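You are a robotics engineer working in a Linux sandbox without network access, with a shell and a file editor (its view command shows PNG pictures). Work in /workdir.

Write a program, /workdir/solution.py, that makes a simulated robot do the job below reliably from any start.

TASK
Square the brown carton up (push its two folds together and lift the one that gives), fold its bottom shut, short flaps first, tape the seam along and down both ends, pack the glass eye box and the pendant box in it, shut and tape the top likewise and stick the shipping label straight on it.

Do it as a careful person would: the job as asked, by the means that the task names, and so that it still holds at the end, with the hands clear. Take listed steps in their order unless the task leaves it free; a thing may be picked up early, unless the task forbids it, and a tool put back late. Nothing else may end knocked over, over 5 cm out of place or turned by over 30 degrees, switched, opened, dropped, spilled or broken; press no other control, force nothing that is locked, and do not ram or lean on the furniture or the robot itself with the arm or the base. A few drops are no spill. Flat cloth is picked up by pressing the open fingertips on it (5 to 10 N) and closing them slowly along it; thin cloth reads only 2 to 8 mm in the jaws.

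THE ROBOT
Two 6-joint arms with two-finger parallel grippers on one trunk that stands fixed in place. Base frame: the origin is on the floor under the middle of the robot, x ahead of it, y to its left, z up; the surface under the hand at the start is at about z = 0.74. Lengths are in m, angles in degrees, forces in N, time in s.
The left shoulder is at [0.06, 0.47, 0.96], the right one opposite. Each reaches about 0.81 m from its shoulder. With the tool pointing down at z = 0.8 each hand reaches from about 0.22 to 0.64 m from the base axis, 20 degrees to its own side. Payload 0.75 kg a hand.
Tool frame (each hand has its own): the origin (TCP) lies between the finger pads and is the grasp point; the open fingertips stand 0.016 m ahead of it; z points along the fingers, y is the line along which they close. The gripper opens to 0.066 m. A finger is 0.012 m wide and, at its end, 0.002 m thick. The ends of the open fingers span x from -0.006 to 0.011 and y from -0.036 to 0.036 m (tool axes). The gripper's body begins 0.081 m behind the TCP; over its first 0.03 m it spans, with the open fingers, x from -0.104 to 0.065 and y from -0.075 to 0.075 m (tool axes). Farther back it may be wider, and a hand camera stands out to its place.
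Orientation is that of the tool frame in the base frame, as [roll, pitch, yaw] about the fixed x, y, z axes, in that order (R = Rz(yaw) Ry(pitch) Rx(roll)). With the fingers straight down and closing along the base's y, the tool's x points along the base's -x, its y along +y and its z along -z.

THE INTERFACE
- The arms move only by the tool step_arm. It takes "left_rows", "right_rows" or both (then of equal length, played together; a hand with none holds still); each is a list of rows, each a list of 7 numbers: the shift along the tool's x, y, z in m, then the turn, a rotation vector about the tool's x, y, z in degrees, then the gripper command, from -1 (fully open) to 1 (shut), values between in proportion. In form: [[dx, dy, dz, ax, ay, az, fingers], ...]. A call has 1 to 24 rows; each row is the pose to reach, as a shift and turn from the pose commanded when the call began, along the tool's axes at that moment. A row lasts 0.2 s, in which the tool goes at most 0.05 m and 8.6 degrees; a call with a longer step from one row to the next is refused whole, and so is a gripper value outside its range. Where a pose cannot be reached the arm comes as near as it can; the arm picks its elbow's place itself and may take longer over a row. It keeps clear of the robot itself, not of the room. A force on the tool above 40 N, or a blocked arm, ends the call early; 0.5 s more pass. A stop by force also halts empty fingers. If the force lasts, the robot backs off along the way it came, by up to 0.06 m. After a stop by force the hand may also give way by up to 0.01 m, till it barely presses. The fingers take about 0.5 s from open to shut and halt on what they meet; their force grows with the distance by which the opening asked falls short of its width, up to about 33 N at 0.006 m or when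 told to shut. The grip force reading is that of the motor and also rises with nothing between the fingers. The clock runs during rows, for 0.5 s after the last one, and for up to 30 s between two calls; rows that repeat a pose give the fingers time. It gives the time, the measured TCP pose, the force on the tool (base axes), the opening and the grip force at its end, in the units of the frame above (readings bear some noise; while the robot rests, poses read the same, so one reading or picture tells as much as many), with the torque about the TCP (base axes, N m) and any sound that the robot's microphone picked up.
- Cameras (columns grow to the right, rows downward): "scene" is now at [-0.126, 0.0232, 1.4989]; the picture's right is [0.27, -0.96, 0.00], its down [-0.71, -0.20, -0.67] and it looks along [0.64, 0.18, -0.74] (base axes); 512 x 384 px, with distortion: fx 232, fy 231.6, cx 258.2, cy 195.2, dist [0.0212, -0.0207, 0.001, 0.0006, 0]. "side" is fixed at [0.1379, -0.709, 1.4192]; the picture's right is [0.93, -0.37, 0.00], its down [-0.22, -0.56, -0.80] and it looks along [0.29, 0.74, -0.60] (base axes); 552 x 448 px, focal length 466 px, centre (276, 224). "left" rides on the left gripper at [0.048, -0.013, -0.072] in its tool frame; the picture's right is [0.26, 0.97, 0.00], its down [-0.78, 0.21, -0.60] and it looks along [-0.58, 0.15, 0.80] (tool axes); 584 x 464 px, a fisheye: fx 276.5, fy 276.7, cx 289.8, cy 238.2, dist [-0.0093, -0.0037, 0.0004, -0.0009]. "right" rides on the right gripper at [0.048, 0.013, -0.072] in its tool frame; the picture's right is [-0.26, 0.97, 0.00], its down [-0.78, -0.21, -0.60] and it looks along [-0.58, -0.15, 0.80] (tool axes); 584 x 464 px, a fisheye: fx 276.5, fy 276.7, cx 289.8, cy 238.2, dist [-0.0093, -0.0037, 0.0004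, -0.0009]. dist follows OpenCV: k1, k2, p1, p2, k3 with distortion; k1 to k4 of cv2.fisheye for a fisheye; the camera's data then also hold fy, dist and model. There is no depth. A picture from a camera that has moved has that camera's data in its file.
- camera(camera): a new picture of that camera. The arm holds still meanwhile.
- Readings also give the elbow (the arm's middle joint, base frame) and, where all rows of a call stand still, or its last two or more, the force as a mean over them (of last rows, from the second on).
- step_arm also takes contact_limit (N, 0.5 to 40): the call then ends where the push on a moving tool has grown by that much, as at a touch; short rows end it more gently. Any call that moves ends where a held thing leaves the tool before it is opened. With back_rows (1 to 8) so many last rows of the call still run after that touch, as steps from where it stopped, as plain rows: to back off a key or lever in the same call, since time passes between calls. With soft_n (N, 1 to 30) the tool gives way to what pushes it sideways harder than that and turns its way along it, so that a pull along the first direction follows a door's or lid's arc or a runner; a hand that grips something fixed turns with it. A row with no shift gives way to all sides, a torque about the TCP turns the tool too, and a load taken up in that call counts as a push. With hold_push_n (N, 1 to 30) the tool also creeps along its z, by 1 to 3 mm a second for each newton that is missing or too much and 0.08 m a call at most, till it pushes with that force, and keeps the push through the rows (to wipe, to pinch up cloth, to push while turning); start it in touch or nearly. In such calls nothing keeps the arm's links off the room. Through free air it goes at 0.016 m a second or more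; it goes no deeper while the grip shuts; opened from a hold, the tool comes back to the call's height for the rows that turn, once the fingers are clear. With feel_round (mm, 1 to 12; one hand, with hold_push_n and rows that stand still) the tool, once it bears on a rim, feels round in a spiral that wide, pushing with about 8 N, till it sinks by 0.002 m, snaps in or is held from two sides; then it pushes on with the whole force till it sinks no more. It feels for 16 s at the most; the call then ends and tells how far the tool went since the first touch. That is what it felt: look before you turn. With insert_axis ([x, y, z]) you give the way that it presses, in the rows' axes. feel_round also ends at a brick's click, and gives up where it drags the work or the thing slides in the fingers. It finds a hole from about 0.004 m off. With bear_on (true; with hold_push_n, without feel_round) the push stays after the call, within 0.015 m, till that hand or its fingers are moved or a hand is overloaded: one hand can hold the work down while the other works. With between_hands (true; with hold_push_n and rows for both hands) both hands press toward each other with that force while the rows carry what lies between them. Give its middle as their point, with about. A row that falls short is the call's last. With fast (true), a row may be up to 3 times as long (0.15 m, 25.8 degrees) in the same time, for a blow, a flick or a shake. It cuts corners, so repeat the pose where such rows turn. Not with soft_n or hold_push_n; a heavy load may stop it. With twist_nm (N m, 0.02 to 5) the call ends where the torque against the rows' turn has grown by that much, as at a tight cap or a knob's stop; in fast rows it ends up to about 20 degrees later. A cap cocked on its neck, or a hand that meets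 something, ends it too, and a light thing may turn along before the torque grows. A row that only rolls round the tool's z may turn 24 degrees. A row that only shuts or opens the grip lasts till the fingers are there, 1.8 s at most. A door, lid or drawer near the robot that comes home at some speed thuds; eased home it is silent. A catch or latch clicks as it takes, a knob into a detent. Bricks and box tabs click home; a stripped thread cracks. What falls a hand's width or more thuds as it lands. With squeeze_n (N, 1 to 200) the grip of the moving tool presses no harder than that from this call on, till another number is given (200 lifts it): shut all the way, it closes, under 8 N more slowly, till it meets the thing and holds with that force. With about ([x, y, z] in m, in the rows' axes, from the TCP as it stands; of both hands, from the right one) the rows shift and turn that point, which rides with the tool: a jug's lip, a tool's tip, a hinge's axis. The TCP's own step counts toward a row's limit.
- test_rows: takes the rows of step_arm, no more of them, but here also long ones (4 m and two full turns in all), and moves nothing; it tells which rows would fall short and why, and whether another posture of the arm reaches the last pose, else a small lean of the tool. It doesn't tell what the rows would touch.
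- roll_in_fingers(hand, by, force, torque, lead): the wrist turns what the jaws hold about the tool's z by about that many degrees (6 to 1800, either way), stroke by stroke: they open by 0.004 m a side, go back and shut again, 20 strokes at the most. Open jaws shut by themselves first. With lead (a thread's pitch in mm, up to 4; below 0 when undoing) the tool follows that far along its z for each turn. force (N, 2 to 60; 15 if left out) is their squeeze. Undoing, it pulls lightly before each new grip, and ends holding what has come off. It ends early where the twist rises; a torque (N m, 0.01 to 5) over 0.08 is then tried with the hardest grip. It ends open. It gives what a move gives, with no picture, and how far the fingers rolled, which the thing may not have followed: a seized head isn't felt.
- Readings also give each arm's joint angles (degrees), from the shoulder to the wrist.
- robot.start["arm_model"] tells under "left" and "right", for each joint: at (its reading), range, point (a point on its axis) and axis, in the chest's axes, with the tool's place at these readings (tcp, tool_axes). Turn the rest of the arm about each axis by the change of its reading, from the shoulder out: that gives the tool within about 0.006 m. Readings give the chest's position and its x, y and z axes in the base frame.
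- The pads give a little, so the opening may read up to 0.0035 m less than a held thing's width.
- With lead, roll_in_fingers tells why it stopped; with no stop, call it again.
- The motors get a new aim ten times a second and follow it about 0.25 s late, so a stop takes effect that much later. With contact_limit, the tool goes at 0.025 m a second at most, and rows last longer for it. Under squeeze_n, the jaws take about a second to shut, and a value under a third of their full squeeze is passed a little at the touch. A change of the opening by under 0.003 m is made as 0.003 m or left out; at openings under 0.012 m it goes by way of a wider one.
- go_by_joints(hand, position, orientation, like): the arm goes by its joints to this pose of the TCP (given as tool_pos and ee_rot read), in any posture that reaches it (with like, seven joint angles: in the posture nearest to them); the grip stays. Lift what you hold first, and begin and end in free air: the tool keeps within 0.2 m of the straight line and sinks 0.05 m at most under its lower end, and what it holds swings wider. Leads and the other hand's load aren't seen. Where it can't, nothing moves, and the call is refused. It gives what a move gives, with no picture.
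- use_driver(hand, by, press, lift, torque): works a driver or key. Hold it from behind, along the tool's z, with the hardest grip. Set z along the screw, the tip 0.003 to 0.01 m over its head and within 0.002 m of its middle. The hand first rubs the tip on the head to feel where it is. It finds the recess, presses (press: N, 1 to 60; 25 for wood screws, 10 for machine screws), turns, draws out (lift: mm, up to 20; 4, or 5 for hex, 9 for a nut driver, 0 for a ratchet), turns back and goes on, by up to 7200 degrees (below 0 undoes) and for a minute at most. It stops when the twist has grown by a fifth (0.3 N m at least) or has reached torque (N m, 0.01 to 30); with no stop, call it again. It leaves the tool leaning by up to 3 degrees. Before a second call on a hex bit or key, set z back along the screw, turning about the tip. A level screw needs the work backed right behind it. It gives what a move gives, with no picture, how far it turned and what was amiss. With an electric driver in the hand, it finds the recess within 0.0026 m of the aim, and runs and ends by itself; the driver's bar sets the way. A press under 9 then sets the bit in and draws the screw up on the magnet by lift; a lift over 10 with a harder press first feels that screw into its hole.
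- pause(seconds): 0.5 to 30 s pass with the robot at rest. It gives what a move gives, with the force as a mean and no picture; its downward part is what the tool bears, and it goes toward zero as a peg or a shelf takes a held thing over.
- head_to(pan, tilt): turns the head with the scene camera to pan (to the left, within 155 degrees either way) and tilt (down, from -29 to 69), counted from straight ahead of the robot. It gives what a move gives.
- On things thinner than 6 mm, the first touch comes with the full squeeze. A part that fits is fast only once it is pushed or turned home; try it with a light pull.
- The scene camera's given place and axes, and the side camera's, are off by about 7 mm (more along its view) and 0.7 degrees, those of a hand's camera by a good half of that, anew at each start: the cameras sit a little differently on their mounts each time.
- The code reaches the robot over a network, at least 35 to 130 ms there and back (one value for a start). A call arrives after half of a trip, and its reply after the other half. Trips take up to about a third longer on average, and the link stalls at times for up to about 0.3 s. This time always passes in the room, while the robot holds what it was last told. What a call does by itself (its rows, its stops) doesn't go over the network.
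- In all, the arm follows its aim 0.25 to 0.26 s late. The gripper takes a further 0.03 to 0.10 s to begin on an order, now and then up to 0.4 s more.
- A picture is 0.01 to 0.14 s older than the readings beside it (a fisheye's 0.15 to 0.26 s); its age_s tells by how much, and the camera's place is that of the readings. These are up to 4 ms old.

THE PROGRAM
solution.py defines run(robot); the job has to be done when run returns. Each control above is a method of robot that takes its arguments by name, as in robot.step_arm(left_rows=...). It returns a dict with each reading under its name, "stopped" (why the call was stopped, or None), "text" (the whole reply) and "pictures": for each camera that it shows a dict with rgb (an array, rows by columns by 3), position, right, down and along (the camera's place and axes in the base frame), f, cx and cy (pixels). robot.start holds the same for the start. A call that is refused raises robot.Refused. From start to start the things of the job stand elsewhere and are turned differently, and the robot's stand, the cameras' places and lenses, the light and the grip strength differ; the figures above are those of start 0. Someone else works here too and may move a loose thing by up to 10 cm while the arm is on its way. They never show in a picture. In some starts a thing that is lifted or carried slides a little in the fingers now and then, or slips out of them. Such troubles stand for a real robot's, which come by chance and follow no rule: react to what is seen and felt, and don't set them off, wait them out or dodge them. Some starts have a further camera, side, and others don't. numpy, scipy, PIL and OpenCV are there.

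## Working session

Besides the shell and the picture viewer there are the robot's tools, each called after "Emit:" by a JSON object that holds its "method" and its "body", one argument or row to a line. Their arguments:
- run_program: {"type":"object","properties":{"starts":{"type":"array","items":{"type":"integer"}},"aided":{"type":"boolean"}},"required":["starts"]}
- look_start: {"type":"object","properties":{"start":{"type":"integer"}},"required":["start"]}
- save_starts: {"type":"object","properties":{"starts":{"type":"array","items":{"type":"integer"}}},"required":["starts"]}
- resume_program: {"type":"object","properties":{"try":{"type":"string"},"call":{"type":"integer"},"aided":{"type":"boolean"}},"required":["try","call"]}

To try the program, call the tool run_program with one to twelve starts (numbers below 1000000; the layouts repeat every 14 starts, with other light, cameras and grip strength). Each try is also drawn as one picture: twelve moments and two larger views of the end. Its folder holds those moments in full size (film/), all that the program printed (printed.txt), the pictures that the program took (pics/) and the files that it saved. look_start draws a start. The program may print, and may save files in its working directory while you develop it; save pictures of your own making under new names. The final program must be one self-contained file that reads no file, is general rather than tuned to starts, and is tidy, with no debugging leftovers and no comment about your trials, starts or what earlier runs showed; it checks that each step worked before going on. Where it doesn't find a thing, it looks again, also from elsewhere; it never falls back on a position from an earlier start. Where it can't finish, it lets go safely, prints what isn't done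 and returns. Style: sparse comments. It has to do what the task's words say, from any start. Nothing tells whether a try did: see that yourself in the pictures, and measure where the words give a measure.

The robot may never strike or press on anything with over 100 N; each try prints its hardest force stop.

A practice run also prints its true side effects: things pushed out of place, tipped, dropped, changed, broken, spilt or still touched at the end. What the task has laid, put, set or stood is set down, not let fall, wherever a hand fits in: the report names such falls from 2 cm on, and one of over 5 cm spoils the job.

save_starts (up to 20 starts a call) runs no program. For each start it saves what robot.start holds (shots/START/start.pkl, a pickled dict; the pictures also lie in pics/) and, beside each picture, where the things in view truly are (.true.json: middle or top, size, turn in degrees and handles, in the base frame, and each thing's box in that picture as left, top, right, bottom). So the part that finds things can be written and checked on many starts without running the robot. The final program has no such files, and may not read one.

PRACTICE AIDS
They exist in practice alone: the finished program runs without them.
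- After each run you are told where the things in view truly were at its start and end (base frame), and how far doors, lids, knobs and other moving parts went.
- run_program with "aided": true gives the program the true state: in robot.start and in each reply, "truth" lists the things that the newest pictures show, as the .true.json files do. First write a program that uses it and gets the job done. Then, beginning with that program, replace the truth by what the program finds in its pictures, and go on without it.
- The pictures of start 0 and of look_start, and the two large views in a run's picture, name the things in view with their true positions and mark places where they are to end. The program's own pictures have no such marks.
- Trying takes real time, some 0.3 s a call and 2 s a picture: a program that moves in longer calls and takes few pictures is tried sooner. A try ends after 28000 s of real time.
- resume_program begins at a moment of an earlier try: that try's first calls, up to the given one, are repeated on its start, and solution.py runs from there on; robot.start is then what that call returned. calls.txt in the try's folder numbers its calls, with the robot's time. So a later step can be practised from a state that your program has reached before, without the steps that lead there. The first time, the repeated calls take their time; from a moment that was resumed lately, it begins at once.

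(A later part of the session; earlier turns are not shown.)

Emit:
{"method": "run_program", "body": {
  "starts": [41,42,43,47,48,50,51,53],
  "aided": true
}}

```text
start 41: the program ran to its end; ended at 1351 s after 777 calls; force stops 0; side effects: none; picture: runs/114_start41/film.png
truly, at the start (base frame, m): brown carton middle [0.362, 0.072, 0.742], turned -90.0 degrees; glass eye box middle [0.262, 0.275, 0.765], turned -86.0 degrees; brown carton inside top [0.325, 0.072, 0.836], turned -90.0 degrees; pendant box middle [0.349, 0.3, 0.76], turned -94.0 degrees; shipping label middle [0.46, 0.28, 0.815], turned -90.0 degrees; brown carton left bottom flap middle [0.276, 0.085, 0.749], turned to 0.0 degrees (shut 90.0, open 0.0); brown carton front bottom flap middle [0.272, 0.072, 0.742], turned to 0.0 degrees (shut 90.0, open 0.0); brown carton left wall middle [0.362, 0.085, 0.749], turned to 2.0 degrees (shut 90.0, open 0.0); brown carton back bottom flap middle [0.272, -0.112, 0.752], turned to 0.0 degrees (shut 90.0, open 0.0); brown carton back wall middle [0.362, -0.112, 0.752], turned to 178.0 degrees (shut 90.0, open 0.0); brown carton left top flap middle [0.448, 0.085, 0.749], turned to 0.0 degrees (shut 90.0, open 0.0); brown carton front top flap middle [0.452, 0.072, 0.742], turned to 0.0 degrees (shut 90.0, open 0.0); label feeder middle [0.486, 0.28, 0.777], turned -90.0 degrees; brown carton back top flap middle [0.452, -0.112, 0.752], turned to 0.0 degrees (shut 90.0, open 0.0); red tape gun middle [0.424, -0.326, 0.769], turned 10.0 degrees
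truly, at the end (base frame, m): brown carton middle [0.439, -0.006, 0.785], turned -44.0 degrees; glass eye box middle [0.331, -0.051, 0.772], turned -133.0 degrees; brown carton inside top [0.373, -0.074, 0.748], turned -44.0 degrees; pendant box middle [0.39, -0.107, 0.767], turned 46.0 degrees; shipping label middle [0.407, -0.045, 0.83], turned -134.0 degrees; brown carton back top flap middle [0.344, -0.112, 0.828], turned to 90.2 degrees (shut 90.0, open 0.0); red tape gun middle [0.423, -0.323, 0.769], turned 12.0 degrees; brown carton back wall middle [0.312, -0.146, 0.785], turned to 91.9 degrees (shut 90.0, open 0.0); brown carton right top flap middle [0.417, -0.119, 0.824], turned to 90.0 degrees (shut 90.0, open 0.0); label feeder middle [0.486, 0.28, 0.777], turned -90.0 degrees; brown carton right wall middle [0.452, -0.151, 0.785], turned to 88.1 degrees (shut 90.0, open 0.0); brown carton left top flap middle [0.333, -0.033, 0.824], turned to 90.0 degrees (shut 90.0, open 0.0); brown carton back bottom flap middle [0.344, -0.112, 0.742], turned to 90.0 degrees (shut 90.0, open 0.0); brown carton front top flap middle [0.406, -0.04, 0.828], turned to 90.2 degrees (shut 90.0, open 0.0); brown carton right bottom flap middle [0.417, -0.119, 0.745], turned to 89.8 degrees (shut 90.0, open 0.0); brown carton left wall middle [0.298, -0.002, 0.785], turned to 88.1 degrees (shut 90.0, open 0.0)
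truly, parts that move: brown carton left bottom flap turns from 90 (shut) to 0 (open) degrees: 0 at the start, -40.7 to 97 on the way, 89.7 at the end; brown carton front bottom flap turns from 90 (shut) to 0 (open) degrees: 0 at the start, -1.7 to 90.4 on the way, 90 at the end; brown carton left wall turns from 90 (shut) to 0 (open) degrees: 2 at the start, 2 to 135 on the way, 88.1 at the end; brown carton back bottom flap turns from 90 (shut) to 0 (open) degrees: 0 at the start, -3.5 to 90.3 on the way, 90 at the end; brown carton back wall turns from 90 (shut) to 0 (open) degrees: 178 at the start, 45 to 178 on the way, 91.9 at the end; brown carton left top flap turns from 90 (shut) to 0 (open) degrees: 0 at the start, -40.7 to 95.1 on the way, 90 at the end; brown carton front top flap turns from 90 (shut) to 0 (open) degrees: 0 at the start, -3.3 to 90.3 on the way, 90.2 at the end; brown carton back top flap turns from 90 (shut) to 0 (open) degrees: 0 at the start, -4.5 to 90.3 on the way, 90.2 at the end

start 42: the program ran to its end; ended at 1330 s after 777 calls; force stops 0; side effects: none; picture: runs/114_start42/film.png
truly, at the start (base frame, m): brown carton middle [0.412, -0.028, 0.742], turned -90.0 degrees; glass eye box middle [0.297, 0.156, 0.765], turned -52.0 degrees; brown carton inside top [0.375, -0.028, 0.836], turned -90.0 degrees; pendant box middle [0.402, 0.206, 0.76], turned 94.0 degrees; shipping label middle [0.51, 0.18, 0.815], turned -90.0 degrees; brown carton left bottom flap middle [0.326, -0.015, 0.749], turned to 0.0 degrees (shut 90.0, open 0.0); brown carton front bottom flap middle [0.322, -0.028, 0.742], turned to 0.0 degrees (shut 90.0, open 0.0); brown carton left wall middle [0.412, -0.015, 0.749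], turned to 2.0 degrees (shut 90.0, open 0.0); label feeder middle [0.536, 0.18, 0.777], turned -90.0 degrees; brown carton back bottom flap middle [0.322, -0.212, 0.752], turned to 0.0 degrees (shut 90.0, open 0.0); brown carton left top flap middle [0.498, -0.015, 0.749], turned to 0.0 degrees (shut 90.0, open 0.0); brown carton back wall middle [0.412, -0.212, 0.752], turned to 178.0 degrees (shut 90.0, open 0.0); brown carton right bottom flap middle [0.326, -0.225, 0.745], turned to -0.0 degrees (shut 90.0, open 0.0); brown carton front top flap middle [0.502, -0.028, 0.742], turned to 0.0 degrees (shut 90.0, open 0.0); brown carton right wall middle [0.412, -0.225, 0.745], turned to 2.0 degrees (shut 90.0, open 0.0); brown carton back top flap middle [0.502, -0.212, 0.752], turned to 0.0 degrees (shut 90.0, open 0.0)
truly, at the end (base frame, m): brown carton middle [0.437, -0.006, 0.785], turned -45.0 degrees; glass eye box middle [0.33, -0.047, 0.772], turned -128.0 degrees; brown carton inside top [0.37, -0.073, 0.748], turned -45.0 degrees; pendant box middle [0.378, -0.112, 0.767], turned 43.0 degrees; shipping label middle [0.403, -0.04, 0.83], turned -135.0 degrees; brown carton back top flap middle [0.341, -0.111, 0.828], turned to 90.0 degrees (shut 90.0, open 0.0); brown carton back wall middle [0.308, -0.144, 0.785], turned to 91.8 degrees (shut 90.0, open 0.0); brown carton right top flap middle [0.414, -0.118, 0.824], turned to 90.0 degrees (shut 90.0, open 0.0); brown carton right wall middle [0.448, -0.15, 0.785], turned to 88.2 degrees (shut 90.0, open 0.0); red tape gun middle [0.479, -0.425, 0.769], turned 10.0 degrees; brown carton left top flap middle [0.331, -0.032, 0.824], turned to 90.0 degrees (shut 90.0, open 0.0); brown carton back bottom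 flap middle [0.341, -0.111, 0.742], turned to 90.0 degrees (shut 90.0, open 0.0); brown carton front top flap middle [0.404, -0.039, 0.828], turned to 90.3 degrees (shut 90.0, open 0.0); brown carton right bottom flap middle [0.414, -0.118, 0.745], turned to 89.7 degrees (shut 90.0, open 0.0); label feeder middle [0.536, 0.18, 0.777], turned -90.0 degrees; brown carton left wall middle [0.296, 0.0, 0.785], turned to 88.2 degrees (shut 90.0, open 0.0)
truly, parts that move: brown carton left bottom flap turns from 90 (shut) to 0 (open) degrees: 0 at the start, -40.7 to 95.3 on the way, 89.7 at the end; brown carton front bottom flap turns from 90 (shut) to 0 (open) degrees: 0 at the start, -1.5 to 90.4 on the way, 90 at the end; brown carton left wall turns from 90 (shut) to 0 (open) degrees: 2 at the start, 2 to 135 on the way, 88.2 at the end; brown carton back bottom flap turns from 90 (shut) to 0 (open) degrees: 0 at the start, -4.4 to 90.3 on the way, 90 at the end; brown carton left top flap turns from 90 (shut) to 0 (open) degrees: 0 at the start, -40.5 to 93.7 on the way, 90 at the end; brown carton back wall turns from 90 (shut) to 0 (open) degrees: 178 at the start, 45 to 178 on the way, 91.8 at the end; brown carton right bottom flap turns from 90 (shut) to 0 (open) degrees: -0 at the start, -40.4 to 92.9 on the way, 89.7 at the end; brown carton front top flap turns from 90 (shut) to 0 (open) degrees: 0 at the start, -2.8 to 90.3 on the way, 90.3 at the end

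start 43: the program ran to its end; ended at 1409 s after 800 calls; force stops 0; side effects: none; picture: runs/114_start43/film.png
truly, at the start (base frame, m): brown carton middle [0.39, -0.009, 0.742], turned -88.0 degrees; glass eye box middle [0.313, 0.257, 0.765], turned 107.0 degrees; brown carton inside top [0.352, -0.01, 0.836], turned -88.0 degrees; pendant box middle [0.423, 0.271, 0.76], turned -88.0 degrees; shipping label middle [0.579, 0.175, 0.815], turned -74.0 degrees; brown carton left bottom flap middle [0.303, 0.001, 0.749], turned to 0.0 degrees (shut 90.0, open 0.0); brown carton front bottom flap middle [0.299, -0.012, 0.742], turned to 0.0 degrees (shut 90.0, open 0.0); label feeder middle [0.604, 0.182, 0.777], turned -74.0 degrees; brown carton left wall middle [0.389, 0.004, 0.749], turned to 2.0 degrees (shut 90.0, open 0.0); brown carton back bottom flap middle [0.306, -0.197, 0.752], turned to 0.0 degrees (shut 90.0, open 0.0); brown carton back wall middle [0.396, -0.193, 0.752], turned to 178.0 degrees (shut 90.0, open 0.0); brown carton left top flap middle [0.475, 0.007, 0.749], turned to 0.0 degrees (shut 90.0, open 0.0); brown carton front top flap middle [0.48, -0.006, 0.742], turned to 0.0 degrees (shut 90.0, open 0.0); brown carton back top flap middle [0.486, -0.19, 0.752], turned to 0.0 degrees (shut 90.0, open 0.0)
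truly, at the end (base frame, m): brown carton middle [0.436, -0.005, 0.785], turned -43.0 degrees; glass eye box middle [0.329, -0.054, 0.772], turned 45.0 degrees; brown carton inside top [0.371, -0.074, 0.748], turned -43.0 degrees; pendant box middle [0.389, -0.107, 0.767], turned -133.0 degrees; shipping label middle [0.402, -0.041, 0.83], turned -133.0 degrees; brown carton back top flap middle [0.343, -0.112, 0.828], turned to 89.9 degrees (shut 90.0, open 0.0); brown carton back wall middle [0.31, -0.146, 0.785], turned to 91.8 degrees (shut 90.0, open 0.0); brown carton right top flap middle [0.416, -0.118, 0.824], turned to 90.0 degrees (shut 90.0, open 0.0); brown carton right wall middle [0.451, -0.149, 0.785], turned to 88.2 degrees (shut 90.0, open 0.0); brown carton left top flap middle [0.331, -0.034, 0.824], turned to 90.0 degrees (shut 90.0, open 0.0); brown carton back bottom flap middle [0.343, -0.112, 0.742], turned to 90.0 degrees (shut 90.0, open 0.0); brown carton front top flap middle [0.404, -0.04, 0.828], turned to 90.2 degrees (shut 90.0, open 0.0); brown carton right bottom flap middle [0.416, -0.118, 0.745], turned to 89.7 degrees (shut 90.0, open 0.0); brown carton left wall middle [0.295, -0.003, 0.785], turned to 88.2 degrees (shut 90.0, open 0.0); red tape gun middle [0.579, -0.384, 0.769], turned -1.0 degrees; brown carton left bottom flap middle [0.331, -0.034, 0.745], turned to 89.7 degrees (shut 90.0, open 0.0)
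truly, parts that move: brown carton left bottom flap turns from 90 (shut) to 0 (open) degrees: 0 at the start, -41 to 95.1 on the way, 89.7 at the end; brown carton front bottom flap turns from 90 (shut) to 0 (open) degrees: 0 at the start, -1 to 90.4 on the way, 90 at the end; brown carton left wall turns from 90 (shut) to 0 (open) degrees: 2 at the start, 2 to 135 on the way, 88.2 at the end; brown carton back bottom flap turns from 90 (shut) to 0 (open) degrees: 0 at the start, -3.8 to 90.3 on the way, 90 at the end; brown carton back wall turns from 90 (shut) to 0 (open) degrees: 178 at the start, 45 to 178 on the way, 91.8 at the end; brown carton left top flap turns from 90 (shut) to 0 (open) degrees: 0 at the start, -40.7 to 94.5 on the way, 90 at the end; brown carton front top flap turns from 90 (shut) to 0 (open) degrees: 0 at the start, -2.5 to 90.3 on the way, 90.2 at the end; brown carton back top flap turns from 90 (shut) to 0 (open) degrees: 0 at the start, -5.3 to 90.3 on the way, 89.9 at the end

start 47: the program ran to its end; ended at 1360 s after 782 calls; force stops 0; side effects: none; picture: runs/114_start47/film.png
truly, at the start (base frame, m): brown carton middle [0.437, -0.006, 0.742], turned -107.0 degrees; glass eye box middle [0.294, 0.199, 0.765], turned 90.0 degrees; brown carton inside top [0.402, 0.005, 0.836], turned -107.0 degrees; pendant box middle [0.446, 0.246, 0.76], turned 51.0 degrees; shipping label middle [0.575, 0.215, 0.815], turned -75.0 degrees; brown carton back bottom flap middle [0.297, -0.156, 0.752], turned to 0.0 degrees (shut 90.0, open 0.0); brown carton left bottom flap middle [0.359, 0.032, 0.749], turned to 0.0 degrees (shut 90.0, open 0.0); brown carton front bottom flap middle [0.351, 0.021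, 0.742], turned to 0.0 degrees (shut 90.0, open 0.0); brown carton back wall middle [0.383, -0.183, 0.752], turned to 178.0 degrees (shut 90.0, open 0.0); brown carton right bottom flap middle [0.297, -0.169, 0.745], turned to -0.0 degrees (shut 90.0, open 0.0); brown carton left wall middle [0.441, 0.006, 0.749], turned to 2.0 degrees (shut 90.0, open 0.0); brown carton right wall middle [0.379, -0.195, 0.745], turned to 2.0 degrees (shut 90.0, open 0.0); label feeder middle [0.6, 0.222, 0.777], turned -75.0 degrees; brown carton back top flap middle [0.469, -0.209, 0.752], turned to 0.0 degrees (shut 90.0, open 0.0); brown carton left top flap middle [0.524, -0.02, 0.749], turned to 0.0 degrees (shut 90.0, open 0.0); brown carton front top flap middle [0.524, -0.033, 0.742], turned to 0.0 degrees (shut 90.0, open 0.0)
truly, at the end (base frame, m): brown carton middle [0.444, -0.005, 0.785], turned -44.0 degrees; glass eye box middle [0.333, -0.05, 0.772], turned 50.0 degrees; brown carton inside top [0.379, -0.073, 0.748], turned -44.0 degrees; pendant box middle [0.391, -0.108, 0.767], turned -134.0 degrees; shipping label middle [0.413, -0.042, 0.83], turned -134.0 degrees; brown carton back top flap middle [0.35, -0.111, 0.828], turned to 90.0 degrees (shut 90.0, open 0.0); brown carton back wall middle [0.317, -0.144, 0.785], turned to 91.8 degrees (shut 90.0, open 0.0); brown carton right top flap middle [0.423, -0.117, 0.824], turned to 90.0 degrees (shut 90.0, open 0.0); brown carton right wall middle [0.458, -0.149, 0.785], turned to 88.2 degrees (shut 90.0, open 0.0); red tape gun middle [0.53, -0.345, 0.769], turned 33.0 degrees; brown carton left top flap middle [0.339, -0.032, 0.824], turned to 90.0 degrees (shut 90.0, open 0.0); brown carton back bottom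 flap middle [0.35, -0.111, 0.742], turned to 90.0 degrees (shut 90.0, open 0.0); brown carton front top flap middle [0.412, -0.039, 0.828], turned to 90.3 degrees (shut 90.0, open 0.0); brown carton right bottom flap middle [0.423, -0.117, 0.745], turned to 89.7 degrees (shut 90.0, open 0.0); brown carton left wall middle [0.304, 0.0, 0.785], turned to 88.2 degrees (shut 90.0, open 0.0); label feeder middle [0.6, 0.222, 0.777], turned -75.0 degrees
truly, parts that move: brown carton back bottom flap turns from 90 (shut) to 0 (open) degrees: 0 at the start, -5.5 to 90.3 on the way, 90 at the end; brown carton left bottom flap turns from 90 (shut) to 0 (open) degrees: 0 at the start, -40.2 to 94 on the way, 89.7 at the end; brown carton front bottom flap turns from 90 (shut) to 0 (open) degrees: 0 at the start, -0.5 to 90.4 on the way, 90 at the end; brown carton back wall turns from 90 (shut) to 0 (open) degrees: 178 at the start, 45 to 178 on the way, 91.8 at the end; brown carton right bottom flap turns from 90 (shut) to 0 (open) degrees: -0 at the start, -40.5 to 94.2 on the way, 89.7 at the end; brown carton left wall turns from 90 (shut) to 0 (open) degrees: 2 at the start, 2 to 135 on the way, 88.2 at the end; brown carton right wall turns from 90 (shut) to 0 (open) degrees: 2 at the start, 2 to 135 on the way, 88.2 at the end; brown carton back top flap turns from 90 (shut) to 0 (open) degrees: 0 at the start, -5.7 to 90.3 on the way, 90 at the end

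start 48: the program ran to its end; ended at 1884 s after 1147 calls; force stops 0; side effects: none; picture: runs/114_start48/film.png
truly, at the start (base frame, m): brown carton middle [0.439, -0.04, 0.742], turned -80.0 degrees; glass eye box middle [0.301, 0.217, 0.765], turned -85.0 degrees; brown carton inside top [0.403, -0.046, 0.836], turned -80.0 degrees; pendant box middle [0.383, 0.211, 0.76], turned -89.0 degrees; shipping label middle [0.496, 0.182, 0.815], turned -110.0 degrees; brown carton left bottom flap middle [0.352, -0.042, 0.749], turned to 0.0 degrees (shut 90.0, open 0.0); brown carton front bottom flap middle [0.35, -0.055, 0.742], turned to 0.0 degrees (shut 90.0, open 0.0); brown carton left wall middle [0.437, -0.027, 0.749], turned to 2.0 degrees (shut 90.0, open 0.0); brown carton back bottom flap middle [0.382, -0.237, 0.752], turned to 0.0 degrees (shut 90.0, open 0.0); brown carton right bottom flap middle [0.388, -0.249, 0.745], turned to -0.0 degrees (shut 90.0, open 0.0); brown carton left top flap middle [0.522, -0.013, 0.749], turned to 0.0 degrees (shut 90.0, open 0.0); brown carton back wall middle [0.47, -0.222, 0.752], turned to 178.0 degrees (shut 90.0, open 0.0); brown carton front top flap middle [0.528, -0.025, 0.742], turned to 0.0 degrees (shut 90.0, open 0.0); brown carton right wall middle [0.473, -0.235, 0.745], turned to 2.0 degrees (shut 90.0, open 0.0); brown carton back top flap middle [0.559, -0.207, 0.752], turned to 0.0 degrees (shut 90.0, open 0.0); label feeder middle [0.521, 0.173, 0.777], turned -110.0 degrees
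truly, at the end (base frame, m): brown carton middle [0.439, -0.009, 0.785], turned -44.0 degrees; glass eye box middle [0.323, -0.061, 0.772], turned -130.0 degrees; brown carton inside top [0.373, -0.077, 0.748], turned -44.0 degrees; pendant box middle [0.378, -0.119, 0.767], turned -134.0 degrees; shipping label middle [0.408, -0.047, 0.83], turned -134.0 degrees; brown carton back top flap middle [0.344, -0.114, 0.828], turned to 89.9 degrees (shut 90.0, open 0.0); brown carton back wall middle [0.312, -0.148, 0.785], turned to 91.7 degrees (shut 90.0, open 0.0); brown carton right top flap middle [0.418, -0.121, 0.824], turned to 90.0 degrees (shut 90.0, open 0.0); brown carton right wall middle [0.452, -0.153, 0.785], turned to 88.3 degrees (shut 90.0, open 0.0); brown carton left top flap middle [0.333, -0.036, 0.824], turned to 90.0 degrees (shut 90.0, open 0.0); brown carton front top flap middle [0.406, -0.042, 0.828], turned to 90.3 degrees (shut 90.0, open 0.0); brown carton back bottom flap middle [0.344, -0.114, 0.742], turned to 90.0 degrees (shut 90.0, open 0.0); red tape gun middle [0.523, -0.391, 0.769], turned 13.0 degrees; brown carton right bottom flap middle [0.418, -0.121, 0.745], turned to 89.7 degrees (shut 90.0, open 0.0); label feeder middle [0.521, 0.173, 0.777], turned -110.0 degrees; brown carton left wall middle [0.298, -0.004, 0.785], turned to 88.3 degrees (shut 90.0, open 0.0)
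truly, parts that move: brown carton left bottom flap turns from 90 (shut) to 0 (open) degrees: 0 at the start, -41.2 to 94.1 on the way, 89.7 at the end; brown carton front bottom flap turns from 90 (shut) to 0 (open) degrees: 0 at the start, -0.6 to 90.4 on the way, 90 at the end; brown carton left wall turns from 90 (shut) to 0 (open) degrees: 2 at the start, 2 to 135 on the way, 88.3 at the end; brown carton back bottom flap turns from 90 (shut) to 0 (open) degrees: 0 at the start, -4.4 to 90.3 on the way, 90 at the end; brown carton right bottom flap turns from 90 (shut) to 0 (open) degrees: -0 at the start, -40.4 to 94.1 on the way, 89.7 at the end; brown carton left top flap turns from 90 (shut) to 0 (open) degrees: 0 at the start, -40.1 to 96.5 on the way, 90 at the end; brown carton back wall turns from 90 (shut) to 0 (open) degrees: 178 at the start, 45 to 178 on the way, 91.7 at the end; brown carton front top flap turns from 90 (shut) to 0 (open) degrees: 0 at the start, -3.5 to 90.4 on the way, 90.3 at the end

start 50: the program ran to its end; ended at 1395 s after 776 calls; force stops 0; side effects: none; picture: runs/114_start50/film.png
truly, at the start (base frame, m): brown carton middle [0.412, -0.028, 0.742], turned -90.0 degrees; glass eye box middle [0.313, 0.259, 0.765], turned -91.0 degrees; brown carton inside top [0.375, -0.028, 0.836], turned -90.0 degrees; pendant box middle [0.4, 0.18, 0.76], turned -93.0 degrees; shipping label middle [0.51, 0.18, 0.815], turned -90.0 degrees; brown carton left bottom flap middle [0.326, -0.015, 0.749], turned to 0.0 degrees (shut 90.0, open 0.0); brown carton front bottom flap middle [0.322, -0.028, 0.742], turned to 0.0 degrees (shut 90.0, open 0.0); brown carton left wall middle [0.412, -0.015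, 0.749], turned to 2.0 degrees (shut 90.0, open 0.0); brown carton back bottom flap middle [0.322, -0.212, 0.752], turned to 0.0 degrees (shut 90.0, open 0.0); brown carton back wall middle [0.412, -0.212, 0.752], turned to 178.0 degrees (shut 90.0, open 0.0); brown carton left top flap middle [0.498, -0.015, 0.749], turned to 0.0 degrees (shut 90.0, open 0.0); brown carton front top flap middle [0.502, -0.028, 0.742], turned to 0.0 degrees (shut 90.0, open 0.0); brown carton back top flap middle [0.502, -0.212, 0.752], turned to 0.0 degrees (shut 90.0, open 0.0); label feeder middle [0.536, 0.18, 0.777], turned -90.0 degrees; red tape gun middle [0.474, -0.426, 0.769], turned 10.0 degrees
truly, at the end (base frame, m): brown carton middle [0.439, -0.013, 0.785], turned -45.0 degrees; glass eye box middle [0.331, -0.059, 0.772], turned -128.0 degrees; brown carton inside top [0.372, -0.08, 0.748], turned -45.0 degrees; pendant box middle [0.387, -0.114, 0.767], turned 45.0 degrees; shipping label middle [0.403, -0.047, 0.83], turned -135.0 degrees; brown carton back top flap middle [0.343, -0.117, 0.828], turned to 90.1 degrees (shut 90.0, open 0.0); brown carton back wall middle [0.31, -0.151, 0.785], turned to 91.8 degrees (shut 90.0, open 0.0); brown carton right top flap middle [0.416, -0.125, 0.824], turned to 90.0 degrees (shut 90.0, open 0.0); brown carton right wall middle [0.45, -0.157, 0.785], turned to 88.2 degrees (shut 90.0, open 0.0); red tape gun middle [0.478, -0.423, 0.769], turned 10.0 degrees; brown carton left top flap middle [0.333, -0.038, 0.824], turned to 90.0 degrees (shut 90.0, open 0.0); brown carton front top flap middle [0.406, -0.046, 0.828], turned to 90.3 degrees (shut 90.0, open 0.0); brown carton back bottom flap middle [0.343, -0.117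, 0.742], turned to 90.0 degrees (shut 90.0, open 0.0); brown carton right bottom flap middle [0.416, -0.125, 0.745], turned to 89.7 degrees (shut 90.0, open 0.0); label feeder middle [0.536, 0.18, 0.777], turned -90.0 degrees; brown carton left wall middle [0.299, -0.006, 0.785], turned to 88.2 degrees (shut 90.0, open 0.0)
truly, parts that move: brown carton left bottom flap turns from 90 (shut) to 0 (open) degrees: 0 at the start, -39.9 to 93.6 on the way, 89.7 at the end; brown carton front bottom flap turns from 90 (shut) to 0 (open) degrees: 0 at the start, -1.1 to 90.3 on the way, 90 at the end; brown carton left wall turns from 90 (shut) to 0 (open) degrees: 2 at the start, 2 to 135 on the way, 88.2 at the end; brown carton back bottom flap turns from 90 (shut) to 0 (open) degrees: 0 at the start, -5.4 to 90.3 on the way, 90 at the end; brown carton back wall turns from 90 (shut) to 0 (open) degrees: 178 at the start, 45 to 178 on the way, 91.8 at the end; brown carton left top flap turns from 90 (shut) to 0 (open) degrees: 0 at the start, -39.5 to 95.1 on the way, 90 at the end; brown carton front top flap turns from 90 (shut) to 0 (open) degrees: 0 at the start, -3.5 to 90.4 on the way, 90.3 at the end; brown carton back top flap turns from 90 (shut) to 0 (open) degrees: 0 at the start, -7.2 to 90.3 on the way, 90.1 at the end

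start 51: the program ran to its end; ended at 1385 s after 811 calls; force stops 0; side effects: none; picture: runs/114_start51/film.png
truly, at the start (base frame, m): brown carton middle [0.362, -0.028, 0.742], turned -90.0 degrees; glass eye box middle [0.26, 0.268, 0.765], turned 105.0 degrees; brown carton inside top [0.325, -0.028, 0.836], turned -90.0 degrees; pendant box middle [0.298, 0.153, 0.76], turned 164.0 degrees; shipping label middle [0.46, 0.18, 0.815], turned -90.0 degrees; brown carton left wall middle [0.362, -0.015, 0.749], turned to 2.0 degrees (shut 90.0, open 0.0); brown carton left bottom flap middle [0.276, -0.015, 0.749], turned to 0.0 degrees (shut 90.0, open 0.0); brown carton left top flap middle [0.448, -0.015, 0.749], turned to 0.0 degrees (shut 90.0, open 0.0); brown carton front bottom flap middle [0.272, -0.028, 0.742], turned to 0.0 degrees (shut 90.0, open 0.0); brown carton front top flap middle [0.452, -0.028, 0.742], turned to 0.0 degrees (shut 90.0, open 0.0); label feeder middle [0.486, 0.18, 0.777], turned -90.0 degrees; brown carton back wall middle [0.362, -0.212, 0.752], turned to 178.0 degrees (shut 90.0, open 0.0); brown carton back bottom flap middle [0.272, -0.212, 0.752], turned to 0.0 degrees (shut 90.0, open 0.0); brown carton back top flap middle [0.452, -0.212, 0.752], turned to 0.0 degrees (shut 90.0, open 0.0); leaflet middle [0.759, -0.12, 0.873], turned -90.0 degrees
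truly, at the end (base frame, m): brown carton middle [0.437, -0.017, 0.79], turned -44.0 degrees; glass eye box middle [0.319, -0.064, 0.774], turned -129.0 degrees; brown carton inside top [0.372, -0.083, 0.75], turned -44.0 degrees; pendant box middle [0.383, -0.119, 0.769], turned 46.0 degrees; shipping label middle [0.401, -0.056, 0.834], turned -135.0 degrees; brown carton back top flap middle [0.339, -0.12, 0.829], turned to 89.8 degrees (shut 90.0, open 0.0); brown carton back wall middle [0.307, -0.153, 0.785], turned to 90.7 degrees (shut 90.0, open 0.0); brown carton right top flap middle [0.414, -0.128, 0.827], turned to 89.9 degrees (shut 90.0, open 0.0); red tape gun middle [0.423, -0.428, 0.769], turned 10.0 degrees; brown carton right wall middle [0.448, -0.159, 0.788], turned to 89.3 degrees (shut 90.0, open 0.0); brown carton left top flap middle [0.329, -0.043, 0.827], turned to 89.9 degrees (shut 90.0, open 0.0); label feeder middle [0.486, 0.18, 0.777], turned -90.0 degrees; brown carton front top flap middle [0.403, -0.051, 0.832], turned to 90.2 degrees (shut 90.0, open 0.0); brown carton back bottom flap middle [0.34, -0.118, 0.742], turned to 88.4 degrees (shut 90.0, open 0.0); brown carton right bottom flap middle [0.415, -0.126, 0.748], turned to 89.7 degrees (shut 90.0, open 0.0); brown carton left wall middle [0.295, -0.01, 0.788], turned to 89.3 degrees (shut 90.0, open 0.0)
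truly, parts that move: brown carton left wall turns from 90 (shut) to 0 (open) degrees: 2 at the start, 2 to 135 on the way, 89.3 at the end; brown carton left bottom flap turns from 90 (shut) to 0 (open) degrees: 0 at the start, -40.4 to 94 on the way, 89.7 at the end; brown carton left top flap turns from 90 (shut) to 0 (open) degrees: 0 at the start, -42.2 to 98.1 on the way, 89.9 at the end; brown carton front bottom flap turns from 90 (shut) to 0 (open) degrees: 0 at the start, -1.8 to 90.4 on the way, 88.4 at the end; brown carton front top flap turns from 90 (shut) to 0 (open) degrees: 0 at the start, -3.2 to 90.6 on the way, 90.2 at the end; brown carton back wall turns from 90 (shut) to 0 (open) degrees: 178 at the start, 45 to 178 on the way, 90.7 at the end; brown carton back bottom flap turns from 90 (shut) to 0 (open) degrees: 0 at the start, -4.4 to 90.3 on the way, 88.4 at the end; brown carton back top flap turns from 90 (shut) to 0 (open) degrees: 0 at the start, -6.3 to 90.3 on the way, 89.8 at the end

start 53: the program ran to its end; ended at 1524 s after 883 calls; force stops 0; side effects: carton back top is still touched; carton front top is still touched; picture: runs/114_start53/film.png
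truly, at the start (base frame, m): glass eye box middle [0.341, 0.203, 0.765], turned 64.0 degrees; brown carton inside top [0.465, -0.06, 0.836], turned -90.0 degrees; pendant box middle [0.44, 0.172, 0.76], turned -98.0 degrees; shipping label middle [0.533, 0.218, 0.815], turned -90.0 degrees; label feeder middle [0.559, 0.218, 0.777], turned -90.0 degrees; brown carton left bottom flap middle [0.416, -0.047, 0.749], turned to 0.0 degrees (shut 90.0, open 0.0); brown carton front bottom flap middle [0.412, -0.06, 0.742], turned to 0.0 degrees (shut 90.0, open 0.0); brown carton left wall middle [0.502, -0.048, 0.749], turned to 2.0 degrees (shut 90.0, open 0.0); brown carton back bottom flap middle [0.411, -0.245, 0.752], turned to 0.0 degrees (shut 90.0, open 0.0); brown carton right bottom flap middle [0.414, -0.257, 0.745], turned to -0.0 degrees (shut 90.0, open 0.0); brown carton left top flap middle [0.588, -0.048, 0.749], turned to 0.0 degrees (shut 90.0, open 0.0); brown carton front top flap middle [0.592, -0.061, 0.742], turned to 0.0 degrees (shut 90.0, open 0.0); brown carton back wall middle [0.501, -0.245, 0.752], turned to 178.0 degrees (shut 90.0, open 0.0); brown carton right wall middle [0.501, -0.258, 0.745], turned to 2.0 degrees (shut 90.0, open 0.0)
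truly, at the end (base frame, m): brown carton middle [0.321, -0.15, 0.785], turned 135.0 degrees; glass eye box middle [0.429, -0.107, 0.772], turned 52.0 degrees; brown carton inside top [0.387, -0.083, 0.748], turned 135.0 degrees; pendant box middle [0.373, -0.048, 0.767], turned -132.0 degrees; shipping label middle [0.533, 0.218, 0.815], turned -90.0 degrees; brown carton right top flap middle [0.343, -0.038, 0.824], turned to 90.0 degrees (shut 90.0, open 0.0); brown carton right wall middle [0.309, -0.006, 0.785], turned to 88.1 degrees (shut 90.0, open 0.0); brown carton back top flap middle [0.416, -0.045, 0.828], turned to 90.3 degrees (shut 90.0, open 0.0); brown carton front top flap middle [0.354, -0.116, 0.829], turned to 89.3 degrees (shut 90.0, open 0.0); brown carton right bottom flap middle [0.343, -0.038, 0.745], turned to 89.8 degrees (shut 90.0, open 0.0); brown carton left top flap middle [0.427, -0.124, 0.824], turned to 90.0 degrees (shut 90.0, open 0.0); brown carton back wall middle [0.449, -0.012, 0.785], turned to 91.9 degrees (shut 90.0, open 0.0); brown carton back bottom flap middle [0.416, -0.045, 0.742], turned to 90.0 degrees (shut 90.0, open 0.0); brown carton front bottom flap middle [0.354, -0.116, 0.742], turned to 90.0 degrees (shut 90.0, open 0.0); brown carton left bottom flap middle [0.427, -0.124, 0.745], turned to 89.8 degrees (shut 90.0, open 0.0); brown carton left wall middle [0.461, -0.156, 0.785], turned to 88.1 degrees (shut 90.0, open 0.0)
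truly, parts that move: brown carton left bottom flap turns from 90 (shut) to 0 (open) degrees: 0 at the start, -41.1 to 95.2 on the way, 89.8 at the end; brown carton front bottom flap turns from 90 (shut) to 0 (open) degrees: 0 at the start, -0.6 to 90.4 on the way, 90 at the end; brown carton left wall turns from 90 (shut) to 0 (open) degrees: 2 at the start, 2 to 135 on the way, 88.1 at the end; brown carton back bottom flap turns from 90 (shut) to 0 (open) degrees: 0 at the start, -4.6 to 90.3 on the way, 90 at the end; brown carton right bottom flap turns from 90 (shut) to 0 (open) degrees: -0 at the start, -41.7 to 94.4 on the way, 89.8 at the end; brown carton left top flap turns from 90 (shut) to 0 (open) degrees: 0 at the start, -41.3 to 94.8 on the way, 90 at the end; brown carton front top flap turns from 90 (shut) to 0 (open) degrees: 0 at the start, -2.8 to 90.4 on the way, 89.3 at the end; brown carton back wall turns from 90 (shut) to 0 (open) degrees: 178 at the start, 45 to 178 on the way, 91.9 at the end
```

```bash
cd /workdir; ls runs | tail -12; ./errs 114 2>&1 | cut -c1-200 | tail -40; grep -H RETRY runs/114_*/log.txt | cut -c1-190
```

```text
113_start37
113_start38
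113_start39
113_start40
114_start41
114_start42
114_start43
114_start47
114_start48
114_start50
114_start51
114_start53
114_start41 18 stick_label 
114_start42 18 stick_label 
114_start43 18 stick_label 
114_start47 18 stick_label 
114_start48 18 stick_label 
114_start50 18 stick_label 
114_start51 18 stick_label 
114_start53 14 tape_half ('the tape gun is not to be seen') tape_half:1748 persist:929 recover:1741 disarm:1631 look_all_over:973
runs/114_start47/log.txt:RETRY the carton did not open; trying again
runs/114_start48/log.txt:RETRY the tape did not tear off where it should; trying again
runs/114_start48/log.txt:RETRY the tape did not come over the rim; trying again
runs/114_start48/log.txt:RETRY the tape does not cover the seam and the end; trying again
runs/114_start48/log.txt:RETRY the tape did not come over the rim; trying again
runs/114_start48/log.txt:RETRY the tape did not come over the rim; trying again
runs/114_start51/log.txt:RETRY stopped in row 6 (right hand): the held thing left the tool; the commanded pose is now the measured one; trying again take_gun:1550 shift:320 move:317 line:313
runs/114_start51/log.txt:RETRY stopped in row 8 (right hand): the held thing left the tool; the commanded pose is now the measured one; trying again take_gun:1550 shift:320 move:317 line:313
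runs/114_start53/log.txt:RETRY the tape did not tear off where it should; trying again
runs/114_start53/log.txt:RETRY the tape did not come over the rim; trying again
runs/114_start53/log.txt:RETRY stopped in row 22 (right hand): the held thing left the tool; the commanded pose is now the measured one; trying again bring_gun:1664 carry_gun:1081 play:1997
runs/114_start53/log.txt:RETRY the right hand cannot reach [ 0.722 -0.424  1.052]; trying again take_gun:1540 fetch_gun:1609 carry_gun:1075
runs/114_start53/log.txt:RETRY the tape gun is not to be seen; trying again disarm:1631
runs/114_start53/log.txt:RETRY the tape gun is not to be seen; trying again disarm:1631
runs/114_start53/log.txt:RETRY the tape gun is not to be seen; trying again disarm:1631
runs/114_start53/log.txt:RETRY the tape gun is not to be seen; trying again disarm:1631
runs/114_start53/log.txt:RETRY the tape gun is not to be seen; trying again disarm:1631
```

```bash
cd /workdir; wc -l src/*.py; ls; ls src
```

```text
   158 src/a_geo.py
   228 src/b_rig.py
   205 src/c_things.py
   295 src/d_eyes.py
    63 src/dry.py
  1076 src/e_job.py
    13 src/g_run.py
    12 src/mk.py
     4 src/sub.py
    35 src/x1.py
    21 src/x2.py
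    10 src/xh.py
   157 src/z_dev.py
  2277 total
dev
dr
errs
lg
pics
runs
shots
solution.py
src
start0
tmp
a_geo.py
b_rig.py
c_things.py
d_eyes.py
dry.py
e_job.py
g_run.py
guns.json
mk.py
sub.py
x1.py
x2.py
xh.py
z_dev.py
```

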